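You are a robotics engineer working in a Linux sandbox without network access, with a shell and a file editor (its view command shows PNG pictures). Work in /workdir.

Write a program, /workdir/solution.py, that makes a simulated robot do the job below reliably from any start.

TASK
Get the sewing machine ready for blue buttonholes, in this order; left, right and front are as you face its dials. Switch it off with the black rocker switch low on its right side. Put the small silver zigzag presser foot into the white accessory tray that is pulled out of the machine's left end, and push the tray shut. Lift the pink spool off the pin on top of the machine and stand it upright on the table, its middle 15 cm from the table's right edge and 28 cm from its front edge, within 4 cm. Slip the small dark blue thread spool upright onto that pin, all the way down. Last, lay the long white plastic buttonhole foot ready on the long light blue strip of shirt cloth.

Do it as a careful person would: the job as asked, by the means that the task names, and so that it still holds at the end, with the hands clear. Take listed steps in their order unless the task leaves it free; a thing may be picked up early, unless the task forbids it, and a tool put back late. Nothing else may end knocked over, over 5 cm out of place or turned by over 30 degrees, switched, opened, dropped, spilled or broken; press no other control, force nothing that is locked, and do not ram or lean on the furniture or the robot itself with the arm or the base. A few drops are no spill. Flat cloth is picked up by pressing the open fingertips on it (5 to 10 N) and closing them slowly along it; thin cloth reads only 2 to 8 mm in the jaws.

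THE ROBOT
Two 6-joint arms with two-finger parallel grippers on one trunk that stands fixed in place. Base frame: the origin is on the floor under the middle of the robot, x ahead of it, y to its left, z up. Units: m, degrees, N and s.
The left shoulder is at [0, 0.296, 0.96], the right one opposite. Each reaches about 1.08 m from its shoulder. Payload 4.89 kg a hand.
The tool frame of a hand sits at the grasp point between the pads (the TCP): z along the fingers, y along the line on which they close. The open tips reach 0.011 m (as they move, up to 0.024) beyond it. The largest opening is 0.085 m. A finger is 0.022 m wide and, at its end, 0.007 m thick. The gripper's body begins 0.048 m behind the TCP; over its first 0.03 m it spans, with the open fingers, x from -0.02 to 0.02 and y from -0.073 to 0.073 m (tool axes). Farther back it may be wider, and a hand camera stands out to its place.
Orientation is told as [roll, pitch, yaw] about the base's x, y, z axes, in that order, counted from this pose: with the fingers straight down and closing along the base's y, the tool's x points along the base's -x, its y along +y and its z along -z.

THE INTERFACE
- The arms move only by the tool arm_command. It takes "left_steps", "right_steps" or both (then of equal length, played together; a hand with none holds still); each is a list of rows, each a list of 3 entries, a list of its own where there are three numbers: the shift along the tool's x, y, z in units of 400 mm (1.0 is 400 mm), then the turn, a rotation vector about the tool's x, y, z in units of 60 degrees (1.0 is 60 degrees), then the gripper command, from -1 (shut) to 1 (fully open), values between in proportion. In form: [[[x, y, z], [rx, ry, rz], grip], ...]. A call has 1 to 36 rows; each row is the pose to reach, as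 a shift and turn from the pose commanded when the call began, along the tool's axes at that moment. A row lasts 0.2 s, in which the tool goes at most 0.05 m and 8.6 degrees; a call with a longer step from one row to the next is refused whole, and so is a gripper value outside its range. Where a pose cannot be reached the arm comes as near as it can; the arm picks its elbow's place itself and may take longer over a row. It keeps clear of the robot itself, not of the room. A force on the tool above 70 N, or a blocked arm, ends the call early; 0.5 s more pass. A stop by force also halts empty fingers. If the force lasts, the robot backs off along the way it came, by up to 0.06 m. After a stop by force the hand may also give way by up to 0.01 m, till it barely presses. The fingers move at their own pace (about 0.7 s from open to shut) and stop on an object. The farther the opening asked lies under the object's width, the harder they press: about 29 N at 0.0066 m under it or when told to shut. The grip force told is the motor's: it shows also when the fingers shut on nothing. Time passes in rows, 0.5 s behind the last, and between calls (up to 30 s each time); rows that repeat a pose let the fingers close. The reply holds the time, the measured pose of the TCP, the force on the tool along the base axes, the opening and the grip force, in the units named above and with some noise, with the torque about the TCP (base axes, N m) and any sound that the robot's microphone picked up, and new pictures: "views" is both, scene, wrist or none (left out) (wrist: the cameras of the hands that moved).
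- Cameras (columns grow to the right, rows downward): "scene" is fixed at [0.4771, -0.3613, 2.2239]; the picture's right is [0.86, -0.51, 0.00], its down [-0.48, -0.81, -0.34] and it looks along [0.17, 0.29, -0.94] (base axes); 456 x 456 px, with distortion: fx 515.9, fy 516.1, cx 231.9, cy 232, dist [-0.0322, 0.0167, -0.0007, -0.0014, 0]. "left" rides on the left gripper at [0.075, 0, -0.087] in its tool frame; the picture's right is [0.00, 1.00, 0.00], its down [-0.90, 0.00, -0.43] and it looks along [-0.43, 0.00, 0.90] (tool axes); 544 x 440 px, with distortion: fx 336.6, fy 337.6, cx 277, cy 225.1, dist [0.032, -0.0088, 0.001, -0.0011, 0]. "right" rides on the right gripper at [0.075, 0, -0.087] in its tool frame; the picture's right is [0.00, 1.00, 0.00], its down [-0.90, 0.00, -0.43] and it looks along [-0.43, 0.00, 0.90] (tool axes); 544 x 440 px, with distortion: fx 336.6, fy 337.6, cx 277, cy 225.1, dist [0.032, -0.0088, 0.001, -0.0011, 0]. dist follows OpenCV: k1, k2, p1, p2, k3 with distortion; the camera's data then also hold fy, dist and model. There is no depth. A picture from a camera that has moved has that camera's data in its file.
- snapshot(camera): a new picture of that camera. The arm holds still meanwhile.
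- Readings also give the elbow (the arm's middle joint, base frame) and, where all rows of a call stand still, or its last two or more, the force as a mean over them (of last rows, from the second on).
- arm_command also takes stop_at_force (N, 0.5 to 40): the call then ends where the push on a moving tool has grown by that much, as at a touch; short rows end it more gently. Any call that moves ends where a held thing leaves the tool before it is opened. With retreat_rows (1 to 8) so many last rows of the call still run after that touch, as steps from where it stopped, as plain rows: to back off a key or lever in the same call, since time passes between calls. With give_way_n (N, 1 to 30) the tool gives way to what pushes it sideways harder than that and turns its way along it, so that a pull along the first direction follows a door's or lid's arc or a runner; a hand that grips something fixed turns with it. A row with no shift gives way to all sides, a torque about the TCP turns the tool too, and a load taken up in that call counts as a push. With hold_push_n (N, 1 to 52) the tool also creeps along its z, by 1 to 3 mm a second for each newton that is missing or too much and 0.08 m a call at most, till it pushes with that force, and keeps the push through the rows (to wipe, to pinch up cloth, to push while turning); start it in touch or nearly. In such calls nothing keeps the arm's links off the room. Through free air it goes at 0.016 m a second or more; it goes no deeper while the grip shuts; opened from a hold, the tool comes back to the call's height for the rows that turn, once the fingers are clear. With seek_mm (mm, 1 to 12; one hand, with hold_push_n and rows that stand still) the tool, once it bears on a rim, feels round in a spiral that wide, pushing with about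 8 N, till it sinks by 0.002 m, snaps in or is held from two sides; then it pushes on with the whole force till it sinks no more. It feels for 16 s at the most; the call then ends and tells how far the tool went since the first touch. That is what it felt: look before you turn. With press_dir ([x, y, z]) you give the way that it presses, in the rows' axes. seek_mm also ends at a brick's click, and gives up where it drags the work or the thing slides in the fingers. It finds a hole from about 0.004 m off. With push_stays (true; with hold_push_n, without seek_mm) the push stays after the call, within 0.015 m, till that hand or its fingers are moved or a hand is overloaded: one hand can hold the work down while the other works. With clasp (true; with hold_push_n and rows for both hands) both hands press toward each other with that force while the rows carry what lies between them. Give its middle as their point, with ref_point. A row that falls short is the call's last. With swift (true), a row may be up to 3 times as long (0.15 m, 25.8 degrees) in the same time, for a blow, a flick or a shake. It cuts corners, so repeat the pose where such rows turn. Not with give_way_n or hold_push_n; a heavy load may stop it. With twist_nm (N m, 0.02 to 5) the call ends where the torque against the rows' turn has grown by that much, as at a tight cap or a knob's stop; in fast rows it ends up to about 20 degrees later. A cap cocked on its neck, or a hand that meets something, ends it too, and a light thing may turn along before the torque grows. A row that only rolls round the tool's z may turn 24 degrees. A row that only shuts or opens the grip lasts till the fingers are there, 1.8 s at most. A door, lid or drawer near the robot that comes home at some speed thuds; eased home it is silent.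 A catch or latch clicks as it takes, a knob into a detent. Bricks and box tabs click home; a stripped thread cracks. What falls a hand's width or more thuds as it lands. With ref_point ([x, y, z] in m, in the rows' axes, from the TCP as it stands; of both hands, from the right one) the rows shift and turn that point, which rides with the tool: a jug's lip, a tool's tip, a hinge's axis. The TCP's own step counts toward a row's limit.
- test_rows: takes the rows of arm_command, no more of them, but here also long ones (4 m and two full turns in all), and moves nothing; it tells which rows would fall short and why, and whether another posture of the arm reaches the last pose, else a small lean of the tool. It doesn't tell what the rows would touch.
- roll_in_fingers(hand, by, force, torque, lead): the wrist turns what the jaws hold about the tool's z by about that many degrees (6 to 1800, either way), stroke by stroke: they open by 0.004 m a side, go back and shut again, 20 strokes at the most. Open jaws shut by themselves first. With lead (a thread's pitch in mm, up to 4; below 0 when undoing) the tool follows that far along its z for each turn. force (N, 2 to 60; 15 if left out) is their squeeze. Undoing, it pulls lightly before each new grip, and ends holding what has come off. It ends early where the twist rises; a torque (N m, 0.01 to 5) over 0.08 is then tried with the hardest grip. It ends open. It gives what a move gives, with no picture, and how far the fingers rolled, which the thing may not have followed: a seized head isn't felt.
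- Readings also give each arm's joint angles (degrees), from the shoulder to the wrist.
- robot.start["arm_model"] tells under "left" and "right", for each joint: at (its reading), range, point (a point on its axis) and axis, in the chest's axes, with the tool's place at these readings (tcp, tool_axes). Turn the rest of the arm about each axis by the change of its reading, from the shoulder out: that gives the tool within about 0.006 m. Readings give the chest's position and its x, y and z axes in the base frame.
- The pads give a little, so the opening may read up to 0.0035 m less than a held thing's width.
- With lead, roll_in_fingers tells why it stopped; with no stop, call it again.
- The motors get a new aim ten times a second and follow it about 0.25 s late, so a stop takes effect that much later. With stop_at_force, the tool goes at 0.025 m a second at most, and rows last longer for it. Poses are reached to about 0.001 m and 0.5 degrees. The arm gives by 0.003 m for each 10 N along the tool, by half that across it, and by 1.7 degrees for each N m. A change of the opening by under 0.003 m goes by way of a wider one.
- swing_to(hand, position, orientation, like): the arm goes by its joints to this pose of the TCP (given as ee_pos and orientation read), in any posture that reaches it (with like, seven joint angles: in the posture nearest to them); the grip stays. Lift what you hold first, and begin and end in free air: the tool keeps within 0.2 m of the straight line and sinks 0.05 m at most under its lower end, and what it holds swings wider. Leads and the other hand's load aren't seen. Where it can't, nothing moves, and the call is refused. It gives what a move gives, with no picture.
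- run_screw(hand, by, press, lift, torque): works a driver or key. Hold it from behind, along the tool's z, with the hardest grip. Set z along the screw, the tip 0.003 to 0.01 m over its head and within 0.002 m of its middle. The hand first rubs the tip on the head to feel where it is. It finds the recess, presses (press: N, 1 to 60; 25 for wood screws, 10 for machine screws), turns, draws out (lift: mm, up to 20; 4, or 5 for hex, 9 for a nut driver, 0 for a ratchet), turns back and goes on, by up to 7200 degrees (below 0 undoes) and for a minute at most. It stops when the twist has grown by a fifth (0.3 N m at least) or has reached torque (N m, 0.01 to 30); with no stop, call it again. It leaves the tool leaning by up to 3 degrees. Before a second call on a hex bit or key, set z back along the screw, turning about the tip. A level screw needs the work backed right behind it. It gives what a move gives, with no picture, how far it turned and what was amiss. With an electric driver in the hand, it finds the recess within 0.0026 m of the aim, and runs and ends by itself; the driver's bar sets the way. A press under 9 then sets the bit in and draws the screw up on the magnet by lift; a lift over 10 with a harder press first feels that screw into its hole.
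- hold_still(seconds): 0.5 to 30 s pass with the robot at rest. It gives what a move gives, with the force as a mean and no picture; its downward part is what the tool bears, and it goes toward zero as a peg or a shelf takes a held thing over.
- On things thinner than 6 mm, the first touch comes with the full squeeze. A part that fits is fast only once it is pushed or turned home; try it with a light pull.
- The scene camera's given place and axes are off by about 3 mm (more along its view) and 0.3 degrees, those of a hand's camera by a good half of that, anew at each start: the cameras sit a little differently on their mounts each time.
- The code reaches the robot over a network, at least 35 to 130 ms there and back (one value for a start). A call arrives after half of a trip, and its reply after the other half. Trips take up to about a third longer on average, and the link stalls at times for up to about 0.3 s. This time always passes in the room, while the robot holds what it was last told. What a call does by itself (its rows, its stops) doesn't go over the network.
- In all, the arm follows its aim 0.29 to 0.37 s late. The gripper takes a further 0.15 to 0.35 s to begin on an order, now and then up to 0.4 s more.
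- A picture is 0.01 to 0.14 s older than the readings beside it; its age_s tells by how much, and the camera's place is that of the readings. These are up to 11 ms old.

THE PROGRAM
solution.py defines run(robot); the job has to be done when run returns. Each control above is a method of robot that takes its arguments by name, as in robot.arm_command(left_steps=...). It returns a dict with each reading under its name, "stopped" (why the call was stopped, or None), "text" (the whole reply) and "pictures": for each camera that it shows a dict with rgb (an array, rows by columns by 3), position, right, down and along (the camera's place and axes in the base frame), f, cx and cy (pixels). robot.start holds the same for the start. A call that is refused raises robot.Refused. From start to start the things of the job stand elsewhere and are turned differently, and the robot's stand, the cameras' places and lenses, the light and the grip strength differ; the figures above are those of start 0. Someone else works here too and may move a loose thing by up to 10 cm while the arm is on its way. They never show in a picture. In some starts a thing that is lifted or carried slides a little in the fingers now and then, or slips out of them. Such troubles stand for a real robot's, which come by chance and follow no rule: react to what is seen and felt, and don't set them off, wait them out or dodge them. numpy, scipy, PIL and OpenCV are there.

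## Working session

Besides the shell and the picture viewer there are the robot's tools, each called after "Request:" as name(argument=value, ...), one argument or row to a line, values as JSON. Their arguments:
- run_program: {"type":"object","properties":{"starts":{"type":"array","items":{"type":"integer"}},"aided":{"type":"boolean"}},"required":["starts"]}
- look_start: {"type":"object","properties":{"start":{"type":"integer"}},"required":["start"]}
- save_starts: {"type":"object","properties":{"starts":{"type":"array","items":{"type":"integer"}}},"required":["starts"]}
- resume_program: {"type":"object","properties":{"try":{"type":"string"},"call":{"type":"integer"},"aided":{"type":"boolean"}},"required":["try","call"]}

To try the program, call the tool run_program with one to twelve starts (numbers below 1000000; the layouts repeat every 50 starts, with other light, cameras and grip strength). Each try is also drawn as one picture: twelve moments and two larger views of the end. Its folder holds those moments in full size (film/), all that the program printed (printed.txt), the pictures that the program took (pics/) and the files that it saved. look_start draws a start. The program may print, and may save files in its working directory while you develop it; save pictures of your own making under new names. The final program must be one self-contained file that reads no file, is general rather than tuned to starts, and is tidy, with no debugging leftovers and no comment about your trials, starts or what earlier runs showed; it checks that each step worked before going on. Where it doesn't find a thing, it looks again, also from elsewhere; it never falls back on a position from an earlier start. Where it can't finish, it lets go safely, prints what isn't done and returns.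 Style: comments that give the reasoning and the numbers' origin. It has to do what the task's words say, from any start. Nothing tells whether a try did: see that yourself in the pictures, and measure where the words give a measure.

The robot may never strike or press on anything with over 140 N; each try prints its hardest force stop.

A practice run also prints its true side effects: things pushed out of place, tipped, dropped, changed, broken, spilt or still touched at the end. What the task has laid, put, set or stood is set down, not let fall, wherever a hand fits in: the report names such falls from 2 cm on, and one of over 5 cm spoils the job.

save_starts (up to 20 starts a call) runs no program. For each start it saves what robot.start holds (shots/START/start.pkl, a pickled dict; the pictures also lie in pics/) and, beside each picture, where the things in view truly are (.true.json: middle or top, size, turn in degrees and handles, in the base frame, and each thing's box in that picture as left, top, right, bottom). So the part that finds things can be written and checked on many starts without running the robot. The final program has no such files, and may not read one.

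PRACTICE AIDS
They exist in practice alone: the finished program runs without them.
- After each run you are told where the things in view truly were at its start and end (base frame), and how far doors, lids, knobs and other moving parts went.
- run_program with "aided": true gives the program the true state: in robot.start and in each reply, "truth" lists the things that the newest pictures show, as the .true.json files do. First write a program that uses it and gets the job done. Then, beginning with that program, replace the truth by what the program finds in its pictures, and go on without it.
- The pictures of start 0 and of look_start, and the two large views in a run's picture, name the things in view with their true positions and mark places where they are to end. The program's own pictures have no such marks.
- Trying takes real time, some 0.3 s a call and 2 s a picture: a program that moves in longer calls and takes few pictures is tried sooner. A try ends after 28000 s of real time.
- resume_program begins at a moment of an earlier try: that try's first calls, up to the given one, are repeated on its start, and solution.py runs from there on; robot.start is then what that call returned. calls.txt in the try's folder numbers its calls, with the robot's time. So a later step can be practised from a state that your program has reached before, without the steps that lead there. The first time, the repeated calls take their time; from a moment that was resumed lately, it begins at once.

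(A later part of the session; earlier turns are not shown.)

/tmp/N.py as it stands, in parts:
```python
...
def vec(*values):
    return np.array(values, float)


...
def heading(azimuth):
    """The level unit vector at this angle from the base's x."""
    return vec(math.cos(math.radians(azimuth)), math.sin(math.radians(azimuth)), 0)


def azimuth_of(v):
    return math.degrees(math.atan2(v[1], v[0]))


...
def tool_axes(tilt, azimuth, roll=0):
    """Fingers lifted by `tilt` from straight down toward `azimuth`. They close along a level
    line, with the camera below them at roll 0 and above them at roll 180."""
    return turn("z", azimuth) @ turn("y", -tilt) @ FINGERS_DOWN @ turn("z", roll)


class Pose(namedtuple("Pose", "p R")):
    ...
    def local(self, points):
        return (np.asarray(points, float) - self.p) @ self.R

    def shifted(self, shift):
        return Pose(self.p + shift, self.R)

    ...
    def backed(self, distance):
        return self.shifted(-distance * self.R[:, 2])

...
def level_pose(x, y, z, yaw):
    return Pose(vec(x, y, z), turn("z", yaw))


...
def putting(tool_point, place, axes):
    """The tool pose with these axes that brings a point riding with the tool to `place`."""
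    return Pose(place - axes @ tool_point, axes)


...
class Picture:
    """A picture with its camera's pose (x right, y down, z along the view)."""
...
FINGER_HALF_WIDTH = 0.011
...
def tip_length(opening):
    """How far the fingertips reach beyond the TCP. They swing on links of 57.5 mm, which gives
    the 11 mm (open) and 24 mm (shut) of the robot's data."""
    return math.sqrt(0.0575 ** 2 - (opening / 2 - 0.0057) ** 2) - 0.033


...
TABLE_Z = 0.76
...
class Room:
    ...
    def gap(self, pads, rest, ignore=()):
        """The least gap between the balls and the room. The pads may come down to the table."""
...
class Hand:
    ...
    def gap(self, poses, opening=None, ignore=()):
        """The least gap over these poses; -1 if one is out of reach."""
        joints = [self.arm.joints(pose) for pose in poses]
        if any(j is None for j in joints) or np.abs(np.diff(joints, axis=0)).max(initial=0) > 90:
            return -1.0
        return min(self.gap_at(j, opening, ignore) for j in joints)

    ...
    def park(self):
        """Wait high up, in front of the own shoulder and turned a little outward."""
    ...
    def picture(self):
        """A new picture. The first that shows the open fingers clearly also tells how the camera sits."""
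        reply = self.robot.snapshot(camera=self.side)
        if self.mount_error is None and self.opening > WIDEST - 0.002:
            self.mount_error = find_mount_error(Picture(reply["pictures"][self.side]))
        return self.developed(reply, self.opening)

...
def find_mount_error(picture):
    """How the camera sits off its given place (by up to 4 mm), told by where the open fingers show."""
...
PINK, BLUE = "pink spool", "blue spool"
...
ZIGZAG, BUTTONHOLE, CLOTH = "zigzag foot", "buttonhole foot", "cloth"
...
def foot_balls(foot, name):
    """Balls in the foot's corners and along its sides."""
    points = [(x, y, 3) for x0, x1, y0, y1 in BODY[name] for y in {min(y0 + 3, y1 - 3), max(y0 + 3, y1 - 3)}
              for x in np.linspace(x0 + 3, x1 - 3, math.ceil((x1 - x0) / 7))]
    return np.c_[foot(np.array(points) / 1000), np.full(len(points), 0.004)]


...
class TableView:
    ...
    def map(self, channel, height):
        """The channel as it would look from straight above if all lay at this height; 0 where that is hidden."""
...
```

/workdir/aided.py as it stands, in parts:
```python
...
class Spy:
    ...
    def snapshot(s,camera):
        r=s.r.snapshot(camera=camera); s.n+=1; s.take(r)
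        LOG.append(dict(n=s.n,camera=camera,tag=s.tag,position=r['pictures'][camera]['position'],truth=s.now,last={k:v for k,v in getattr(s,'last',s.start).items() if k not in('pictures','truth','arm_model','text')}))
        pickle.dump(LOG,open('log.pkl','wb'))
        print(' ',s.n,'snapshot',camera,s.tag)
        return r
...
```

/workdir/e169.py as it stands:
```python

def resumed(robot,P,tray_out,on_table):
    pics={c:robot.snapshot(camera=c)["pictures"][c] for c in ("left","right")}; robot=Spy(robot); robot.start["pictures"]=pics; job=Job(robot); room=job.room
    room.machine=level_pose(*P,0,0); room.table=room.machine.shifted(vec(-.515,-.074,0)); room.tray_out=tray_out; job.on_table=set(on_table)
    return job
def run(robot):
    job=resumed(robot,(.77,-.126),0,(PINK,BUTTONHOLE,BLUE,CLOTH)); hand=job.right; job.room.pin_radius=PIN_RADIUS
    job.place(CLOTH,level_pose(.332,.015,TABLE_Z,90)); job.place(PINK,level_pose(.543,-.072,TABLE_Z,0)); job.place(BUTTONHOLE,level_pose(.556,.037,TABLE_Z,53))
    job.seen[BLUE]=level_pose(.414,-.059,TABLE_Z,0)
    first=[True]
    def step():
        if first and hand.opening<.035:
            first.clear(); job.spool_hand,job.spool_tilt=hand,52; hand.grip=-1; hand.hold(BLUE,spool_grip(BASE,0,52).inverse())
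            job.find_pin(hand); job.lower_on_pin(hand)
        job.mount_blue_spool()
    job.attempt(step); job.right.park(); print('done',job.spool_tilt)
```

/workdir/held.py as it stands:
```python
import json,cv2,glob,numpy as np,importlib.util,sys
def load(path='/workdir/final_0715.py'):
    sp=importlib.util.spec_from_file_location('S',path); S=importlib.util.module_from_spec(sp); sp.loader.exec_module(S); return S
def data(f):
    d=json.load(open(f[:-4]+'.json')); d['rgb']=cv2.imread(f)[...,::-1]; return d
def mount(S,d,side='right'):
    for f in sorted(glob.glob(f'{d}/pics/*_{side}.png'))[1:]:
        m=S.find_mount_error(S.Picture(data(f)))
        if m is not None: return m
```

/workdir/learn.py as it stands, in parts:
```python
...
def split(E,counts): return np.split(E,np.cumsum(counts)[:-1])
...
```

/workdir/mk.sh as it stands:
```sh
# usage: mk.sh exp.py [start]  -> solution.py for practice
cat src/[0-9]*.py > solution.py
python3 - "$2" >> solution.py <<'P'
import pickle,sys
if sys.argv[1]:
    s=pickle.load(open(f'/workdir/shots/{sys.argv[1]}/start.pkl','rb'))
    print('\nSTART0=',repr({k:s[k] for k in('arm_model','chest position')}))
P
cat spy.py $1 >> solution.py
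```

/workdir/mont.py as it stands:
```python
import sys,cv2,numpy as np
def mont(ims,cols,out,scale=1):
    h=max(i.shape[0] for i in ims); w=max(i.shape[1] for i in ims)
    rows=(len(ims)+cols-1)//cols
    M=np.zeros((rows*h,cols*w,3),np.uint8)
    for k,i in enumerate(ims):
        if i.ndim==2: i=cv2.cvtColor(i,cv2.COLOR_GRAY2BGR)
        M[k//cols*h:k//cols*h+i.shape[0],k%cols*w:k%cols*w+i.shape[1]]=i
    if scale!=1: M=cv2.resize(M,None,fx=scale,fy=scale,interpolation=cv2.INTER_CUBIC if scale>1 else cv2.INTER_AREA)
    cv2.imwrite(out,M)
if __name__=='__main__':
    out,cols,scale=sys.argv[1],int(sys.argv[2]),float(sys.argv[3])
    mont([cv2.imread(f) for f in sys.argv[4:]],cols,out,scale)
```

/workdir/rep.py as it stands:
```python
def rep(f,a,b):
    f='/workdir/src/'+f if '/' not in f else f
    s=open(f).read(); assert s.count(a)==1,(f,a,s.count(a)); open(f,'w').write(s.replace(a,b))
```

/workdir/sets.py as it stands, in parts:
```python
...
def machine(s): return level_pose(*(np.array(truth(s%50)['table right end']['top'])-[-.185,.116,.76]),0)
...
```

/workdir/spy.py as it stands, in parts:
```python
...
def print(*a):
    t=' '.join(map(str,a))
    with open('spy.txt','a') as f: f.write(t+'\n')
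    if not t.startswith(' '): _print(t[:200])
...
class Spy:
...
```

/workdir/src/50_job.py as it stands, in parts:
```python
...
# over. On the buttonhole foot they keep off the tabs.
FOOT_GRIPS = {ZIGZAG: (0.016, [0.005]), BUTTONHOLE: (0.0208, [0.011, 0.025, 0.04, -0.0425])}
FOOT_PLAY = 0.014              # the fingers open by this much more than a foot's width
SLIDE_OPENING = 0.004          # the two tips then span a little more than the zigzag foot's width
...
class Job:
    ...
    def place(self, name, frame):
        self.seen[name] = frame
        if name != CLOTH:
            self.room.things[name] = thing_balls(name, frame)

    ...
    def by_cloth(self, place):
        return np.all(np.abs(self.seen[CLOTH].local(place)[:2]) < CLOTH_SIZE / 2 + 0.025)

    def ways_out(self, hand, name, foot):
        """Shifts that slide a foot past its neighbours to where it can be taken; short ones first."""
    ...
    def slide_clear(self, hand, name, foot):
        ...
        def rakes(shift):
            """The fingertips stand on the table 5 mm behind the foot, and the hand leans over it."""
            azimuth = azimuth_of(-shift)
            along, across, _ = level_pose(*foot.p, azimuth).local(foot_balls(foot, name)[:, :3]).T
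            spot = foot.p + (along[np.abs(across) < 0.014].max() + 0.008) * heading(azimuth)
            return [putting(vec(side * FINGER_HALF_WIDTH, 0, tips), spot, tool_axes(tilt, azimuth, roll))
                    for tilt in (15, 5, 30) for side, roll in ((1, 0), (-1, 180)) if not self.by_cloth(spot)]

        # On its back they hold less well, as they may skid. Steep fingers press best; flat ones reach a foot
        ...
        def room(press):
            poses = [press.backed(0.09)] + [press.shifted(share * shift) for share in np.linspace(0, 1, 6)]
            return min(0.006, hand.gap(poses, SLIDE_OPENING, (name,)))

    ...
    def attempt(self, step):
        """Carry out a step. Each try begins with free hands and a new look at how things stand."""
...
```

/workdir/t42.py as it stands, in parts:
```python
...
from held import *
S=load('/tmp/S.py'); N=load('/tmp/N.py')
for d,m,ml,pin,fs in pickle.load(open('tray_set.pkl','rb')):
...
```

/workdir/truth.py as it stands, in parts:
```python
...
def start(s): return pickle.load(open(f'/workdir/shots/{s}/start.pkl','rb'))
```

```bash
cd /workdir; cat runs/053_start190/calls.txt | sed -n 135,165p | tr '\n' ';'; echo; cat runs/053_start192/calls.txt | sed -n 34,60p | tr '\n' ';'; cat e169.py | tail -8
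```

```text
135 243.8 s arm_command;136 245.0 s arm_command;137 245.1 s snapshot;138 245.5 s test_rows;139 251.1 s arm_command;140 251.5 s test_rows;141 254.5 s arm_command;142 254.6 s snapshot;143 255.4 s test_rows;144 257.8 s arm_command;145 257.9 s snapshot;146 258.6 s test_rows;147 261.6 s arm_command;148 261.7 s snapshot;149 264.0 s arm_command;150 265.4 s arm_command;151 266.6 s arm_command;152 269.9 s arm_command;153 272.2 s arm_command;154 273.2 s arm_command;155 274.6 s arm_command;156 276.4 s arm_command;157 278.2 s arm_command;158 278.7 s test_rows;159 281.3 s arm_command;160 281.4 s snapshot;161 282.2 s test_rows;162 284.6 s arm_command;163 284.7 s snapshot;164 285.4 s test_rows;165 288.4 s arm_command;
34 57.1 s arm_command;35 57.5 s test_rows;36 61.9 s arm_command;37 62.0 s snapshot;38 62.5 s test_rows;39 64.9 s arm_command;40 65.0 s snapshot;41 66.7 s test_rows;42 71.7 s arm_command;43 71.8 s snapshot;44 74.8 s arm_command;45 76.4 s arm_command;46 80.6 s arm_command;47 84.0 s arm_command;48 85.1 s arm_command;49 86.9 s arm_command;50 88.7 s arm_command;51 90.5 s arm_command;52 91.0 s test_rows;53 96.2 s arm_command;54 98.2 s arm_command;55 98.3 s snapshot;56 100.0 s test_rows;57 105.2 s arm_command;58 107.2 s arm_command;59 107.4 s snapshot;60 110.1 s arm_command;    job.seen[BLUE]=level_pose(.414,-.059,TABLE_Z,0)
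    first=[True]
    def step():
        if first and hand.opening<.035:
            first.clear(); job.spool_hand,job.spool_tilt=hand,52; hand.grip=-1; hand.hold(BLUE,spool_grip(BASE,0,52).inverse())
            job.find_pin(hand); job.lower_on_pin(hand)
        job.mount_blue_spool()
    job.attempt(step); job.right.park(); print('done',job.spool_tilt)
```

```bash
cd /workdir; cat > e190.py <<'E'

def resumed(robot,P,tray_out,on_table):
    pics={c:robot.snapshot(camera=c)["pictures"][c] for c in ("left","right")}; robot=Spy(robot); robot.start["pictures"]=pics; job=Job(robot); room=job.room
    room.machine=level_pose(*P,0,0); room.table=room.machine.shifted(vec(-.515,-.074,0)); room.tray_out=tray_out; job.on_table=set(on_table)
    return job
def run(robot):
    job=resumed(robot,(.87,-.026),0,(BUTTONHOLE,PINK,CLOTH))
    job.place(CLOTH,level_pose(.432,.115,TABLE_Z,90)); job.place(PINK,level_pose(.649,.047,TABLE_Z,0)); job.place(BUTTONHOLE,level_pose(.639,.116,TABLE_Z,-10))
    hand=job.left; hand.picture()
    def shut(o,_o=hand.open_to):
        _o(o)
        if o==0: hand.picture()
    hand.open_to=shut
    job.attempt(job.lay_buttonhole_foot); job.left.park()
E
sh mk.sh e190.py 190; echo ok
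```

```text
ok
```

Request:
resume_program(
  try="053_start190",
  call=145,
  aided=true,
)

```text
start 190: the program ran to its end; ended at 340 s after 55 calls; force stops 0; side effects: none; picture: runs/055_start190/film.png
truly, at the start (base frame, m): power switch middle [0.824, -0.099, 0.818], turned to 12.0 degrees (shut -12.0, open 12.0); zigzag presser foot middle [0.698, 0.167, 0.763], turned 50.0 degrees; accessory tray top [0.829, 0.262, 0.782], turned -90.0 degrees; accessory tray middle [0.821, 0.304, 0.812], slid to 0.1 (shut 0.0, open 0.1); thread spool middle [0.87, -0.026, 1.081], turned -59.0 degrees; table right end top [0.685, 0.09, 0.76], turned -90.0 degrees; thread spool middle [0.602, -0.006, 0.787], turned 68.0 degrees; spool pin top [0.87, -0.026, 1.054], turned -90.0 degrees; white buttonhole foot middle [0.639, 0.116, 0.764], turned 80.0 degrees; shirt placket strip middle [0.432, 0.115, 0.761]
truly, at the end (base frame, m): power switch middle [0.824, -0.099, 0.818], turned to -12.0 degrees (shut -12.0, open 12.0); accessory tray middle [0.821, 0.204, 0.812], slid to 0.0 (shut 0.0, open 0.1); thread spool middle [0.649, 0.047, 0.787], turned -55.0 degrees; table right end top [0.685, 0.09, 0.76], turned -90.0 degrees; thread spool middle [0.87, -0.026, 1.081], turned 2.0 degrees; spool pin top [0.87, -0.026, 1.054], turned -90.0 degrees; white buttonhole foot middle [0.432, 0.106, 0.765], turned -4.0 degrees; shirt placket strip middle [0.433, 0.115, 0.761]
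truly, parts that move: power switch turns from -12 (shut) to 12 (open) degrees: 12 at the start, -12 to 12 on the way, -12 at the end; accessory tray slides from 0 (shut) to 100 (open) mm: 100 at the start, -0 to 100 on the way, 0 at the end; winder spindle turns from 0 (shut) to 360 (open) degrees: -0 at the start, -0 to -0 on the way, 0 at the end; bobbin winder slides from 0 (shut) to 10 (open) mm: 0 at the start, 0 to 0 on the way, 0 at the end; stitch dial turns from -100 (shut) to 100 (open) degrees: -60 at the start, -60 to -60 on the way, -60 at the end; thread tension dial turns from -50 (shut) to 50 (open) degrees: -0 at the start, -0 to -0 on the way, -0 at the end; hand wheel turns from 0 (shut) to 360 (open) degrees: 0 at the start, 0 to 0 on the way, 0 at the end; stitch length dial turns from -90 (shut) to 90 (open) degrees: 45 at the start, 45 to 45 on the way, 45 at the end
Trouble: the fingers missed the buttonhole foot.
```

```bash
cd /workdir; cut -c1-170 runs/055_start190/spy.txt | head -60; python3 - <<'E'
import cv2,glob
from mont import mont
ims=[]
for f in sorted(glob.glob('runs/055_start190/pics/*left.png'))[-12:]:
    im=cv2.imread(f); cv2.putText(im,f.split('/')[-1][:-4],(4,22),0,.8,(0,255,255),2); ims.append(cv2.resize(im,None,fx=.7,fy=.7,interpolation=cv2.INTER_AREA))
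mont(ims,4,'v/a.png')
E
```

```text
  1 snapshot left 
   = find_mount_error None 0.1s
  3 261.3 l 9 [0.4523, 0.1256, 1.0711] [0.0, 19.7, 30.2] F [0.1, 0.3, 0.0] w 0.0853  find
  4 snapshot left lay_buttonhole_foot/find
   = find_mount_error P[-0.0, 0.0009, -0.0025] yaw 0.0 lean [0.1, 0.0] 0.0s
   = note butt [0.639 0.117] err [0. 1.] 0 | clot [0.434 0.114] err [ 1.6 -0.7] | pink -? 0.5s
  6 265.0 l 9 [0.6599, 0.1369, 0.9527] [0.2, 19.8, 45.2] F [0.3, -0.1, -0.2] w 0.0853  find
  7 snapshot left lay_buttonhole_foot/take_foot/find
   = note butt [0.639 0.117] err [0. 1.] 0 | clot -? | pink [0.65  0.047] err [0.7 0.2] 0.5s
  9 268.9 l 11 [0.5978, 0.1245, 0.852] [-0.1, -0.1, -9.9] F [0.4, 0.5, 0.1] w 0.0853  take_foot
  10 snapshot left lay_buttonhole_foot/take_foot/look_again
   = note butt [0.639 0.118] err [0. 2.] 0 | clot -? | pink -? 0.6s
  11 271.6 l 1 [0.5978, 0.1245, 0.8521] [-0.1, -0.1, -9.9] F [-0.5, 0.7, -0.2] w 0.0351  take_foot
  12 273.0 l 3 [0.5959, 0.1244, 0.7978] [-0.1, -0.1, -9.9] F [-0.1, -0.4, 0.1] w 0.0351  take_foot
  13 274.1 l 2 [0.597, 0.1254, 0.7977] [0.4, 0.0, -9.9] F [-0.8, 0.2, 0.2] w 0.0351  take_foot
  14 277.4 l 16 stop=2.5 [0.5977, 0.1254, 0.7832] [0.4, 0.0, -9.9] F [0.4, -0.8, -0.4] w 0.0351 TOUCH take_foot
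  15 279.7 l 1 [0.5978, 0.1253, 0.7843] [-0.1, 0.2, -10.0] F [0.1, -0.1, 3.1] w 0.0244  take_foot
  16 280.7 l 1 [0.5978, 0.1253, 0.7843] [-0.1, 0.2, -10.0] F [-0.3, -0.4, 2.4] w 0.0244  take_foot
  17 snapshot left lay_buttonhole_foot/take_foot
Trouble: the fingers missed the buttonhole foot.
  18 282.2 l 1 [0.5977, 0.1256, 0.7832] [0.0, 0.2, -10.0] F [-1.0, 0.4, 0.0] w 0.033  rise
  19 284.0 l 5 [0.5977, 0.126, 0.8732] [-0.1, 0.1, -10.0] F [0.1, -0.2, -0.7] w 0.033  rise
  20 286.0 l 1 [0.5978, 0.1261, 0.8734] [-0.1, 0.1, -10.0] F [-0.2, 0.4, 0.4] w 0.0853  find
  22 289.0 l 9 [0.4605, 0.107, 1.0728] [0.1, 20.1, -15.0] F [-0.4, 0.4, -0.5] w 0.0853  find
  23 snapshot left lay_buttonhole_foot/find
   = note butt [0.639 0.121] err [-1.  2.] -0 | clot [0.434 0.115] err [ 1.7 -0.2] | pink [0.649 0.048] err [0.3 0.7] 0.5s
  25 292.5 l 8 [0.6592, 0.0998, 0.95] [-0.1, 19.9, -45.0] F [0.7, -0.3, -0.4] w 0.0853  find
  26 snapshot left lay_buttonhole_foot/take_foot/find
   = note butt [0.64  0.121] err [-0.  2.] -0 | clot -? | pink [0.65  0.047] err [0.9 0.4] 0.5s
  28 295.9 l 8 [0.6506, 0.1201, 0.8532] [-0.2, -0.1, -8.1] F [0.2, 0.6, -1.1] w 0.0853  take_foot
  29 snapshot left lay_buttonhole_foot/take_foot/look_again
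   = note butt [0.64  0.121] err [-0.  2.] -0 | clot -? | pink [0.65  0.048] err [0.7 0.8] 0.5s
  30 298.3 l 1 [0.6506, 0.1199, 0.853] [-0.2, 0.0, -8.1] F [0.1, -0.3, -0.2] w 0.0343  take_foot
  31 299.7 l 3 [0.6498, 0.1198, 0.7977] [-0.2, 0.0, -8.1] F [0.3, 0.2, -0.4] w 0.0343  take_foot
  32 300.9 l 2 [0.6513, 0.1189, 0.7986] [0.3, 0.1, -8.1] F [-1.2, 0.0, 0.5] w 0.0343  take_foot
  33 304.2 l 16 stop=2.5 [0.6516, 0.1192, 0.7833] [0.2, 0.1, -8.1] F [-0.3, -0.5, 0.9] w 0.0343 TOUCH take_foot
  34 305.7 l 1 [0.6512, 0.1191, 0.784] [0.0, 0.0, -8.1] F [-0.1, -1.8, 2.7] w 0.021  take_foot
  35 306.9 l 1 [0.6513, 0.1191, 0.784] [0.0, 0.0, -8.1] F [-0.4, -0.1, 2.6] w 0.021  take_foot
  36 snapshot left lay_buttonhole_foot/take_foot
  37 308.2 l 2 [0.6513, 0.1194, 0.8015] [0.0, 0.0, -8.1] F [0.5, -0.7, -0.9] w 0.021  lay_buttonhole_foot
  38 310.9 l 9 [0.5409, 0.1076, 0.801] [-0.1, -0.1, -50.6] F [-1.0, 0.3, 0.2] w 0.021  lay_buttonhole_foot
  39 313.5 l 9 [0.4325, 0.0945, 0.8029] [-0.2, -0.1, -93.5] F [0.2, 0.0, -0.3] w 0.021  lay_buttonhole_foot
  40 317.1 l 18 stop=2.5 [0.4325, 0.0945, 0.7853] [-0.2, -0.1, -93.6] F [-0.2, -1.0, 0.9] w 0.021 TOUCH lay_foot
  41 318.2 l 2 [0.4329, 0.0948, 0.7861] [-0.2, -0.1, -93.6] F [0.0, -0.2, -0.6] w 0.021  lay_foot
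  42 319.6 l 1 [0.4329, 0.0947, 0.7862] [0.1, 0.0, -93.6] F [-0.2, -0.1, 0.0] w 0.0348  lay_foot
  43 321.2 l 4 [0.4317, 0.0955, 0.8542] [0.1, 0.0, -93.6] F [0.2, 0.5, -0.8] w 0.0348  lay_foot
  44 323.2 l 1 [0.4317, 0.0954, 0.8543] [0.1, 0.0, -93.6] F [0.4, -0.7, 0.4] w 0.0849  find
  46 328.0 l 17 [0.4069, 0.1197, 1.0716] [-0.3, 20.1, 164.9] F [0.0, -0.2, 0.4] w 0.0849  find
  47 snapshot left lay_buttonhole_foot/find
   = note butt [0.435 0.106] err [3. 0.] -0 | clot [0.435 0.114] err [ 2. -1.] | pink -? 0.6s
  49 331.0 l 6 [0.4064, 0.1147, 0.9523] [-0.3, 20.1, 165.0] F [-0.5, -0.3, 0.7] w 0.085  find
  50 snapshot left lay_buttonhole_foot/find
   = note butt [0.435 0.106] err [3. 0.] 1 | clot [0.435 0.114] err [ 2.  -0.9] | pink -? 0.6s
  52 337.2 l 22 [0.4656, 0.3459, 1.1474] [4.7, -2.0, -49.4] F [-1.0, 0.2, 0.4] w 0.085  
  53 339.6 l 8 [0.4192, 0.4072, 1.2178] [0.0, -0.3, 0.1] F [0.6, 0.6, -1.5] w 0.085  
```

View /workdir/v/a.png

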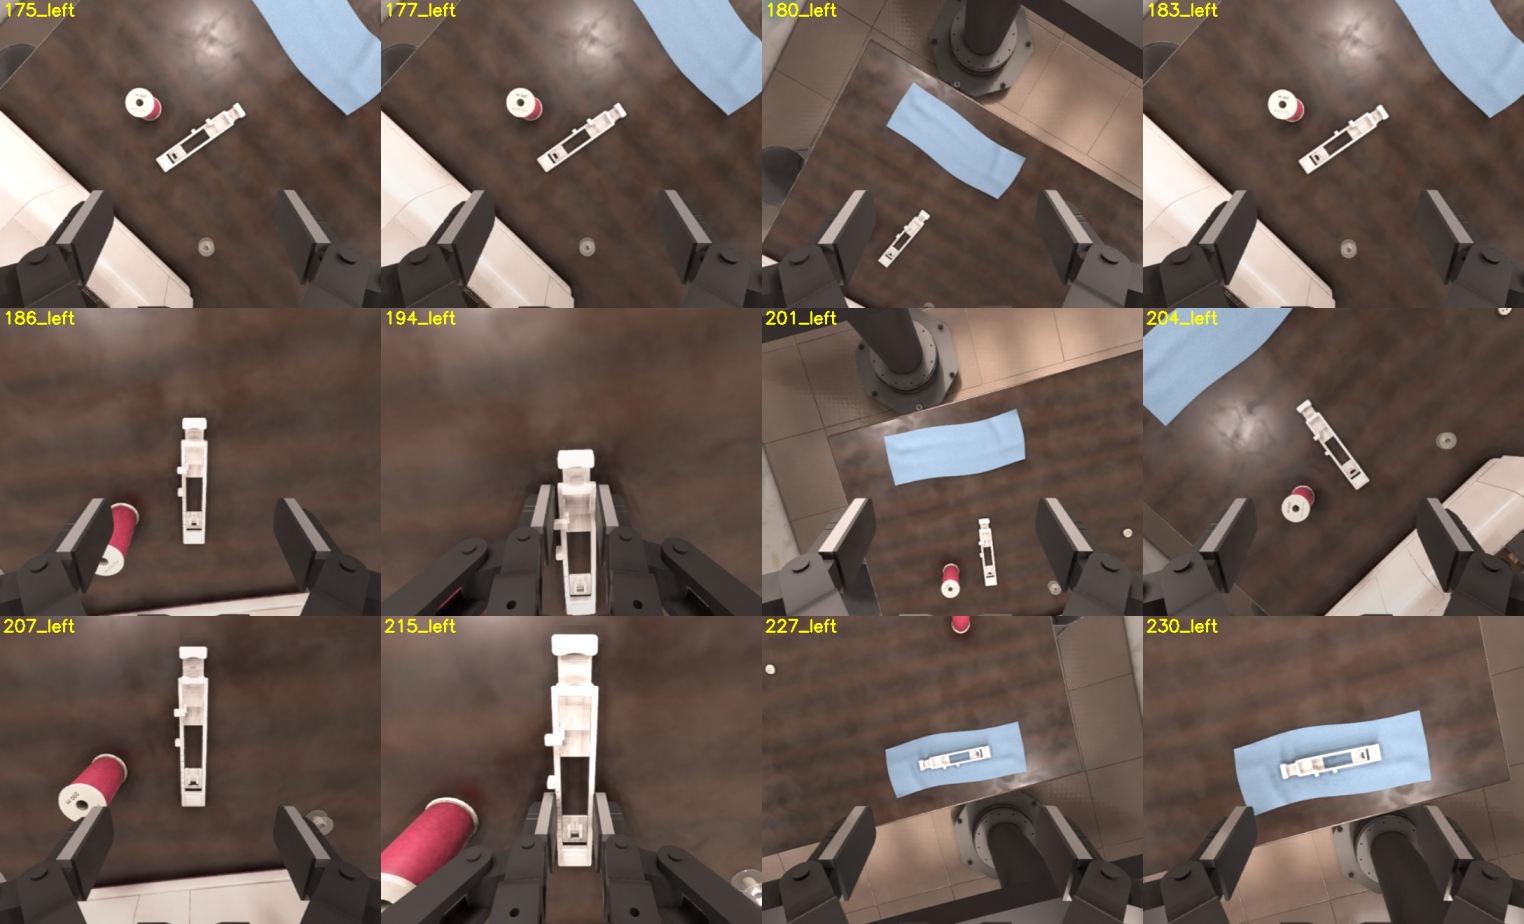

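```bash
cd /workdir; python3 - <<'E'
from rep import rep
rep('src/50_job.py','[0.011, 0.025, 0.04, -0.0425]','[0.011, 0.025, 0.04, -0.046]')
E
cat src/[0-9]*.py > /tmp/N.py
cat > t43.py <<'E'
import pickle,numpy as np,itertools,sys
from held import *
N=load('/tmp/N.py'); globals().update({k:v for k,v in vars(N).items() if not k.startswith('__')})
class R: start=pickle.load(open('shots/192/start.pkl','rb'))
job=Job(R); room=job.room; room.machine=level_pose(.87,-.076,0,0); room.table=room.machine.shifted(vec(-.515,-.074,0))
job.place(CLOTH,level_pose(.432,.065,TABLE_Z,90)); job.place(BLUE,level_pose(.565,-.049,TABLE_Z,0)); job.place(BUTTONHOLE,level_pose(.611,.082,TABLE_Z,-14))
job.right.angles=vec(-20,-20,95,75,90,-20)
hand=job.left; name=ZIGZAG; tips=tip_length(SLIDE_OPENING)
for x,y,yaw in ((.74,.124,40),(.742,.124,40),(.746,.124,40),(.75,.124,90),(.755,.124,90),(.74,.02,0),(.74,.25,20)):
    foot=level_pose(x,y,TABLE_Z,yaw); job.place(ZIGZAG,foot)
    shifts=list(job.ways_out(hand,name,foot)); print(x,y,yaw,[(round(azimuth_of(s)),round(np.linalg.norm(s),3)) for s in shifts[:8]])
    for shift in shifts[:5]:
        azimuth=azimuth_of(-shift)
        along,across,_=level_pose(*foot.p,azimuth).local(foot_balls(foot,name)[:,:3]).T
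        out=[]
        for m in (.008,.005):
          spot=foot.p+(along[np.abs(across)<.014].max()+m)*heading(azimuth)
          for tilt in (15,30,45,55,65):
            g=max(hand.gap([p.backed(.09)]+[p.shifted(s*shift) for s in np.linspace(0,1,6)],SLIDE_OPENING,(name,)) for p in [putting(vec(side*FINGER_HALF_WIDTH,0,tips),spot,tool_axes(tilt,azimuth,roll)) for side,roll in((1,0),(-1,180))])
            out.append(f'{max(g,-.099)*1000:5.1f}')
          out.append('|')
        print('   ',round(azimuth),*out)
E
python3 t43.py
```

```text
0.74 0.124 40 [(180, np.float64(0.045)), (150, np.float64(0.045)), (-150, np.float64(0.045)), (180, np.float64(0.06)), (150, np.float64(0.06)), (120, np.float64(0.06)), (180, np.float64(0.08)), (150, np.float64(0.08))]
    0 -11.0  -5.4  -1.7   1.2 -30.1 |  -8.0  -2.4   1.3   4.2 -30.1 |
    -30  -6.4  -0.5   2.7   5.2 -29.3 |  -3.8   2.1   5.3   7.8 -29.3 |
    30 -16.9  -4.1 -99.0 -99.0 -99.0 | -16.9  -1.5 -99.0 -99.0 -99.0 |
    0 -11.0  -5.4  -1.7   1.2 -30.1 |  -8.0  -2.4   1.3   4.2 -30.1 |
    -30  -6.4  -0.5   2.7   5.2 -29.3 |  -3.8   2.1   5.3   7.8 -29.3 |
0.742 0.124 40 [(180, np.float64(0.045)), (150, np.float64(0.045)), (180, np.float64(0.06)), (150, np.float64(0.06)), (120, np.float64(0.06)), (180, np.float64(0.08)), (150, np.float64(0.08)), (120, np.float64(0.08))]
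    0 -13.0  -7.4  -3.7  -0.8 -30.1 | -10.0  -4.4  -0.7   2.2 -30.1 |
    -30  -8.4  -2.5   0.7   3.2 -29.3 |  -5.8   0.1   3.3   5.8 -29.3 |
    0 -13.0  -7.4  -3.7  -0.8 -30.1 | -10.0  -4.4  -0.7   2.2 -30.1 |
    -30  -8.4  -2.5   0.7   3.2 -29.3 |  -5.8   0.1   3.3   5.8 -29.3 |
    -60  -9.4 -12.0  -7.6  -1.5  -6.1 |  -7.9 -12.0  -6.1   0.0  -5.7 |
0.746 0.124 40 [(180, np.float64(0.045)), (150, np.float64(0.045)), (180, np.float64(0.06)), (150, np.float64(0.06)), (120, np.float64(0.06)), (180, np.float64(0.08)), (150, np.float64(0.08)), (120, np.float64(0.08))]
    0 -17.0 -11.4  -7.7  -4.8 -30.1 | -14.0  -8.4  -4.7  -1.8 -30.1 |
    -30 -12.4  -6.5  -3.3  -0.8 -29.3 |  -9.8  -3.9  -0.7   1.8 -29.3 |
    0 -17.0 -11.4  -7.7  -4.8 -30.1 | -14.0  -8.4  -4.7  -1.8 -30.1 |
    -30 -12.4  -6.5  -3.3  -0.8 -29.3 |  -9.8  -3.9  -0.7   1.8 -29.3 |
    -60 -13.4 -12.0 -11.6  -5.5  -6.1 | -11.9 -12.0 -10.1  -4.0  -5.7 |
0.75 0.124 90 [(180, np.float64(0.06)), (150, np.float64(0.06)), (180, np.float64(0.08)), (150, np.float64(0.08))]
    0 -13.2  -7.6  -3.9  -1.0 -30.1 | -10.2  -4.6  -0.9   2.0 -30.1 |
    -30 -16.6 -11.9  -8.7  -6.2 -29.3 | -15.1  -9.3  -6.1  -3.6 -29.3 |
    0 -13.2  -7.6  -3.9  -1.0 -30.1 | -10.2  -4.6  -0.9   2.0 -30.1 |
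    -30 -16.6 -11.9  -8.7  -6.2 -29.3 | -15.1  -9.3  -6.1  -3.6 -29.3 |
0.755 0.124 90 [(180, np.float64(0.06)), (150, np.float64(0.06)), (180, np.float64(0.08)), (150, np.float64(0.08))]
    0 -18.2 -12.6  -8.9  -6.0 -30.1 | -15.2  -9.6  -5.9  -3.0 -30.1 |
    -30 -19.5 -16.5 -13.7 -11.2 -29.3 | -16.9 -14.3 -11.1  -8.6 -29.3 |
    0 -18.2 -12.6  -8.9  -6.0 -30.1 | -15.2  -9.6  -5.9  -3.0 -30.1 |
    -30 -19.5 -16.5 -13.7 -11.2 -29.3 | -16.9 -14.3 -11.1  -8.6 -29.3 |
0.74 0.02 0 [(180, np.float64(0.045)), (180, np.float64(0.045)), (180, np.float64(0.06)), (-150, np.float64(0.06)), (180, np.float64(0.06)), (180, np.float64(0.08)), (-150, np.float64(0.08)), (180, np.float64(0.08))]
    0 -30.7  -5.1  -1.4   1.5 -28.5 | -27.7  -2.1   1.6   4.5 -28.5 |
    0 -30.7  -5.1  -1.4   1.5 -28.5 | -27.7  -2.1   1.6   4.5 -28.5 |
    0 -30.7  -5.1  -1.4   1.5 -28.5 | -27.7  -2.1   1.6   4.5 -28.5 |
    30 -26.9  -4.2 -99.0 -99.0 -99.0 | -24.3  -1.6 -99.0 -99.0 -99.0 |
    0 -30.7  -5.1  -1.4   1.5 -28.5 | -27.7  -2.1   1.6   4.5 -28.5 |
0.74 0.25 20 [(180, np.float64(0.03)), (150, np.float64(0.03)), (-150, np.float64(0.03)), (120, np.float64(0.03)), (-120, np.float64(0.03)), (-160, np.float64(0.03)), (180, np.float64(0.045)), (150, np.float64(0.045))]
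    0  -3.8  -1.0   2.6 -14.0 -38.1 |  -0.8   2.0   5.6 -14.0 -38.1 |
    -30  -4.3   2.0   5.2   7.7 -25.5 |  -3.1   4.6   7.8  10.3 -25.4 |
    30  -5.1   0.9   4.1 -99.0 -99.0 |  -3.7   3.5   6.7 -99.0 -99.0 |
    -60  -5.1 -12.0  -4.4   6.9  10.5 |  -5.1 -11.9  -1.8   9.8  10.5 |
    60  -5.3 -12.0 -99.0 -99.0 -99.0 |  -5.1 -12.0 -99.0 -99.0 -99.0 |
```

```bash
cd /workdir; python3 - <<'E'
from rep import rep
rep('src/50_job.py','''            """The fingertips stand on the table 5 mm behind the foot, and the hand leans over it."""
            azimuth = azimuth_of(-shift)
            along, across, _ = level_pose(*foot.p, azimuth).local(foot_balls(foot, name)[:, :3]).T
            spot = foot.p + (along[np.abs(across) < 0.014].max() + 0.008) * heading(azimuth)
            return [putting(vec(side * FINGER_HALF_WIDTH, 0, tips), spot, tool_axes(tilt, azimuth, roll))
                    for tilt in (15, 5, 30) for side, roll in ((1, 0), (-1, 180)) if not self.by_cloth(spot)]
''','''            """The fingertips stand on the table a little behind the foot, and the hand leans over it.
            The flatter the fingers, the less room they take back there."""
            azimuth = azimuth_of(-shift)
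            along, across, _ = level_pose(*foot.p, azimuth).local(foot_balls(foot, name)[:, :3]).T
            rear = along[np.abs(across) < 0.014].max() + 0.003   # the balls' middles lie 3 mm inside the foot
            spots = [foot.p + (rear + play) * heading(azimuth) for play in (0.005, 0.002)]
            return [putting(vec(side * FINGER_HALF_WIDTH, 0, tips), spot, tool_axes(tilt, azimuth, roll))
                    for spot in spots if not self.by_cloth(spot)
                    for tilt in (15, 5, 30, 45, 55) for side, roll in ((1, 0), (-1, 180))]
''')
E
cat > e192.py <<'E'

def resumed(robot,P,tray_out,on_table):
    pics={c:robot.snapshot(camera=c)["pictures"][c] for c in ("left","right")}; robot=Spy(robot); robot.start["pictures"]=pics; job=Job(robot); room=job.room
    room.machine=level_pose(*P,0,0); room.table=room.machine.shifted(vec(-.515,-.074,0)); room.tray_out=tray_out; job.on_table=set(on_table)
    return job
def run(robot):
    job=resumed(robot,(.87,-.076),.1,(ZIGZAG,BUTTONHOLE,BLUE,CLOTH))
    job.place(CLOTH,level_pose(.432,.065,TABLE_Z,90)); job.place(BLUE,level_pose(.565,-.049,TABLE_Z,0)); job.place(BUTTONHOLE,level_pose(.611,.082,TABLE_Z,-14))
    job.seen[ZIGZAG]=level_pose(.74,.124,TABLE_Z,0)
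    job.attempt(job.stow_zigzag_foot); job.left.park()
E
sh mk.sh e192.py 192; echo ok
```

```text
ok
```

Request:
resume_program(
  try="053_start192",
  call=37,
  aided=true,
)

```text
start 192: the program ran to its end; ended at 187 s after 69 calls; force stops 0; side effects: none; picture: runs/056_start192/film.png
truly, at the start (base frame, m): power switch middle [0.824, -0.149, 0.818], turned to 12.0 degrees (shut -12.0, open 12.0); zigzag presser foot middle [0.74, 0.124, 0.763], turned 130.0 degrees; accessory tray top [0.829, 0.212, 0.782], turned -90.0 degrees; accessory tray middle [0.821, 0.254, 0.812], slid to 0.1 (shut 0.0, open 0.1); thread spool middle [0.87, -0.076, 1.081], turned -59.0 degrees; table right end top [0.685, 0.04, 0.76], turned -90.0 degrees; thread spool middle [0.565, -0.049, 0.787], turned -112.0 degrees; spool pin top [0.87, -0.076, 1.054], turned -90.0 degrees; white buttonhole foot middle [0.611, 0.082, 0.764], turned 76.0 degrees; shirt placket strip middle [0.432, 0.065, 0.761]
truly, at the end (base frame, m): zigzag presser foot middle [0.836, 0.224, 0.796], turned 90.0 degrees; accessory tray top [0.829, 0.212, 0.782], turned -90.0 degrees; accessory tray middle [0.821, 0.254, 0.812], slid to 0.1 (shut 0.0, open 0.1); thread spool middle [0.87, -0.076, 1.081], turned -59.0 degrees; table right end top [0.685, 0.04, 0.76], turned -90.0 degrees; thread spool middle [0.565, -0.049, 0.787], turned -112.0 degrees; spool pin top [0.87, -0.076, 1.054], turned -90.0 degrees; white buttonhole foot middle [0.611, 0.082, 0.764], turned 76.0 degrees; shirt placket strip middle [0.432, 0.065, 0.761]
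truly, parts that move: power switch turns from -12 (shut) to 12 (open) degrees: 12 at the start, -12 to 12 on the way, -12 at the end; accessory tray slides from 0 (shut) to 100 (open) mm: 100 at the start, 100 to 100 on the way, 100 at the end; winder spindle turns from 0 (shut) to 360 (open) degrees: -0 at the start, -0 to -0 on the way, -0 at the end; bobbin winder slides from 0 (shut) to 10 (open) mm: 0 at the start, 0 to 0 on the way, 0 at the end; stitch dial turns from -100 (shut) to 100 (open) degrees: -60 at the start, -60 to -60 on the way, -60 at the end; thread tension dial turns from -50 (shut) to 50 (open) degrees: -0 at the start, -0 to -0 on the way, 0 at the end; hand wheel turns from 0 (shut) to 360 (open) degrees: 0 at the start, 0 to 0 on the way, 0 at the end; stitch length dial turns from -90 (shut) to 90 (open) degrees: 45 at the start, 45 to 45 on the way, 45 at the end
Trouble: the zigzag foot slipped out of the fingers.
```

```bash
cd /workdir; d=$(ls -d runs/*_start192 | tail -1); cut -c1-170 $d/spy.txt | head -50
```

```text
  2 64.0 l 2 [0.832, 0.2923, 0.9304] [0.0, 20.1, 105.0] F [0.2, 0.2, 0.0] w 0.0854  look_at_tray
  3 snapshot left stow_zigzag_foot/look_at_tray
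   = find_mount_error None 0.0s
   = find_tray [0.0016, 0.0994] 0.0s
  5 67.1 l 8 [0.7235, 0.1939, 0.9519] [0.0, 20.1, 105.0] F [0.8, 0.6, -1.0] w 0.0854  find
  6 snapshot left stow_zigzag_foot/take_foot/find
   = find_mount_error None 0.1s
   = note blue -? | butt [0.61  0.082] err [-1.  0.] -0 | clot -? | zigz [0.741 0.123] err [ 0.6 -1.3] 0 1.0s
  8 75.1 l 25 [0.6855, 0.1802, 0.8916] [11.6, -25.6, -39.0] F [-0.9, 0.2, -0.8] w 0.0854  slide_clear
  9 80.1 l 21 [0.6739, 0.1256, 0.8841] [8.0, 53.3, -170.2] F [-0.1, 0.5, 0.2] w 0.0854  slide_clear
  10 81.5 l 3 [0.6722, 0.1231, 0.8353] [-0.2, 55.2, 179.9] F [0.3, 0.0, -0.4] w 0.0854  slide_clear
  11 snapshot left stow_zigzag_foot/take_foot/slide_clear/look_again
   = find_mount_error None 0.0s
   = note blue -? | butt -? | clot -? | zigz [0.74  0.125] err [0.  0.7] -1 1.0s
  12 84.8 l 1 [0.6722, 0.1232, 0.8353] [-0.2, 55.2, 179.9] F [1.1, -0.7, 0.1] w 0.0032  slide_clear
  13 86.6 l 5 [0.7456, 0.1231, 0.7981] [-0.2, 55.2, 179.9] F [0.0, -0.3, 0.7] w 0.0032  slide_clear
  14 90.9 l 24 stop=2.5 [0.7452, 0.1233, 0.7828] [-0.2, 55.2, 179.9] F [1.2, -1.1, 1.1] w 0.0032 TOUCH slide_clear
  15 94.3 l 13 hold=3 [0.6995, 0.1239, 0.7827] [-0.1, 54.9, 180.0] F [0.9, -0.6, 0.6] w 0.0032  slide_clear
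  16 95.6 l 2 [0.6997, 0.1238, 0.7848] [-0.1, 54.9, 180.0] F [0.9, -0.4, -0.3] w 0.0032  slide_clear
  17 97.3 l 1 [0.6997, 0.1238, 0.7849] [-0.1, 54.9, 180.0] F [0.1, 0.2, -0.1] w 0.0084  slide_clear
  18 99.1 l 5 [0.6251, 0.1222, 0.8396] [-0.1, 54.9, 180.0] F [-0.8, 0.0, 0.2] w 0.0084  slide_clear
  19 101.4 l 1 [0.6251, 0.122, 0.8397] [-0.1, 54.9, 180.0] F [0.0, 0.1, 0.3] w 0.085  find
  21 104.9 l 11 [0.6652, 0.1235, 0.9506] [-0.1, 20.2, 179.6] F [-0.6, 0.0, 0.1] w 0.085  find
  22 snapshot left stow_zigzag_foot/take_foot/find
   = find_mount_error None 0.1s
   = note blue -? | butt [0.611 0.084] err [0. 2.] -0 | clot -? | zigz [0.695 0.119] err [0.3 0.9] -2 0.9s
  24 111.8 l 22 [0.6892, 0.1222, 0.8906] [4.7, -6.2, -36.9] F [-0.5, -0.1, 0.8] w 0.085  take_foot
  25 115.4 l 14 [0.6992, 0.1229, 0.8538] [0.1, 0.0, 52.3] F [0.4, 0.8, 1.0] w 0.085  take_foot
  26 snapshot left stow_zigzag_foot/take_foot/look_again
   = find_mount_error None 0.1s
   = note blue -? | butt -? | clot -? | zigz [0.694 0.117] err [-0.9 -0.9] 0 1.1s
  27 118.4 l 1 [0.6992, 0.1229, 0.8539] [0.1, 0.0, 52.3] F [-0.2, 0.1, 0.0] w 0.0296  take_foot
  28 119.8 l 3 [0.6978, 0.1214, 0.7994] [0.2, 0.0, 54.5] F [0.4, -0.6, 0.1] w 0.0296  take_foot
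  29 123.0 l 16 stop=2.5 [0.6967, 0.12, 0.7835] [0.1, 0.0, 54.5] F [-0.7, -0.2, 0.8] w 0.0296 TOUCH take_foot
  30 124.6 l 1 [0.6968, 0.1205, 0.7844] [0.1, 0.0, 54.5] F [0.5, 0.6, 2.6] w 0.0158  take_foot
  31 126.0 l 1 [0.6967, 0.1206, 0.7845] [-0.2, -0.2, 54.5] F [-0.7, 0.5, 2.6] w 0.0158  take_foot
  32 127.2 l 2 [0.6963, 0.1214, 0.8025] [-0.3, -0.3, 54.5] F [0.5, 0.3, 0.0] w 0.0158  stow_zigzag_foot
  33 129.5 l 6 [0.7138, 0.1688, 0.801] [-0.2, 0.0, 29.5] F [0.8, 0.5, 0.3] w 0.0003 stopped in row 6 (left hand): the held thing left the tool; the commanded pose is now 
   ! MOVED zigzag presser foot [([0.694, 0.119, 0.781], 3)] -> [0.695, 0.121, 0.763] 0
Trouble: the zigzag foot slipped out of the fingers.
  34 130.7 l 2 [0.7142, 0.169, 0.8311] [-0.2, 0.0, 29.6] F [0.1, -0.5, 0.3] w 0.0003  rise
  36 135.1 l 16 [0.8313, 0.291, 0.9289] [0.3, 19.9, 105.0] F [0.5, -0.1, 0.3] w 0.0003  foot_in_tray
  37 137.1 l 1 [0.8313, 0.2911, 0.9288] [0.2, 19.9, 105.0] F [-0.1, -0.2, 0.4] w 0.0853  foot_in_tray
  38 snapshot left stow_zigzag_foot/foot_in_tray
   = find_mount_error None 0.0s
   = bin_change 0.0 0.0s
  40 140.2 l 8 [0.722, 0.1993, 0.9527] [-0.2, 20.1, 75.1] F [-0.5, -0.1, -0.4] w 0.0847  find
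  41 snapshot left stow_zigzag_foot/take_foot/find
   = find_mount_error None 0.0s
   = note blue -? | butt [0.61  0.081] err [-0.8 -1. ] -0 | clot -? | zigz [0.695 0.119] err [-0.4 -1.8] 0 0.8s
```

```bash
cd /workdir; cat src/[0-9]*.py > /tmp/N.py; cat > t44.py <<'E'
import glob,sys,numpy as np
from held import *
from multiprocessing import Pool
S=load('/tmp/N.py')
def one(d):
    out=d[5:]
    for side in ('left','right'):
        r=[S.find_mount_error(S.Picture(data(f))) for f in sorted(glob.glob(f'{d}/pics/*_{side}.png'))[1:7]]
        ok=[m.p*1000 for m in r if m is not None]
        out+=f" | {side} "+''.join('x' if m is None else 'o' for m in r)+(f" {ok[0].round(1)} spread {np.ptp(ok,axis=0).round(1)}" if ok else '')
    return out
with Pool(2) as p: print('\n'.join(p.map(one,sorted(glob.glob('runs/05[23]_*')))))
E
python3 t44.py
```

```text
052_start202 | left oxooox [ 0.6 -0.1 -0.6] spread [0.3 0.2 0. ] | right oooooo [ 0.1 -0.6  0.7] spread [0.2 0.2 0.4]
052_start222 | left oooooo [-0.9 -0.2 -0.4] spread [0.3 0.2 0.2] | right ooxxxx [-0.1 -1.3 -4.3] spread [0. 0. 0.]
052_start226 | left oooooo [-1.1  0.9 -0.7] spread [0.5 0.2 0. ] | right oooooo [ 0.2  0.2 -0.3] spread [0.3 0.2 0.2]
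052_start227 | left oooooo [ 1.3 -1.5  3.5] spread [0.1 0.8 1.6] | right oooooo [ 1.9 -0.3 -0.2] spread [0.3 0.2 0.2]
052_start239 | left oooooo [-0.8  0.6 -2. ] spread [0.4 0.1 0.1] | right ooooox [ 0.7  0.4 -2.5] spread [0.2 0.4 0.1]
052_start242 | left oooooo [-0.8 -0.6 -1. ] spread [0.3 0.4 0.7] | right oooooo [ 1.1 -1.4  0.3] spread [0.2 0.3 0.4]
052_start259 | left oooxoo [-0.6 -0.  -2.4] spread [0.4 0.1 0. ] | right xxxoxx [-1.2  1.8 -3.2] spread [0. 0. 0.]
053_start190 | left oxooxo [ 0.   1.  -2.4] spread [0.2 0.4 0.2] | right oooooo [ 0.  -0.9  1.3] spread [0.2 0.4 0.3]
053_start191 | left oxoooo [ 0.   0.9 -0.8] spread [0.6 0.2 0.5] | right ooxooo [-1.  -0.1 -0.6] spread [0.1 0.2 0.2]
053_start192 | left oxxoxo [0.2 0.6 4.1] spread [0.1 0.1 0. ] | right oooooo [1.2 0.8 3. ] spread [1.3 1.3 1.7]
053_start193 | left oooooo [ 0.4 -0.4  1.8] spread [0.4 0.4 0.1] | right oooooo [-2.1  0.7  2.7] spread [0.4 0.1 0.3]
053_start194 | left oxooxo [ 0.7  0.  -1.2] spread [0.6 0.7 0.1] | right oooooo [-0.1  1.6  1.7] spread [0.1 0.2 0.2]
053_start195 | left oooooo [-0.4  0.9 -0.1] spread [0.4 0.2 0.1] | right oooooo [ 1.5  0.7 -0.6] spread [0.1 0.2 0.4]
053_start196 | left oooooo [-0.4 -2.2 -1. ] spread [0.7 0.3 0.4] | right oooooo [ 1.4 -1.8  0.2] spread [0.2 0.3 0.3]
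053_start197 | left oooooo [-1.2  1.8 -0.3] spread [0.3 0.2 0.1] | right oooooo [-0.6  2.   1.6] spread [0.2 0.1 0.1]
053_start198 | left oooooo [ 1.8  0.6 -0.9] spread [0.2 0.2 0. ] | right oooooo [-0.9  0.2 -0.8] spread [0.3 0.3 0. ]
053_start199 | left oooooo [-0.9  0.2 -2.5] spread [0.5 0.2 0.5] | right oooooo [ 0.5 -0.6 -2.3] spread [0.2 0.1 0.1]
053_start201 | left oooooo [-1.8 -0.7 -1.7] spread [0.8 0.3 0.5] | right oooooo [-0.9 -0.1 -1.4] spread [0.2 0.4 0.2]
053_start203 | left ooooxo [0.7 0.4 1.5] spread [0.5 0.2 0.6] | right oooooo [ 1.6  1.1 -0.6] spread [0.3 0.3 0.4]
```

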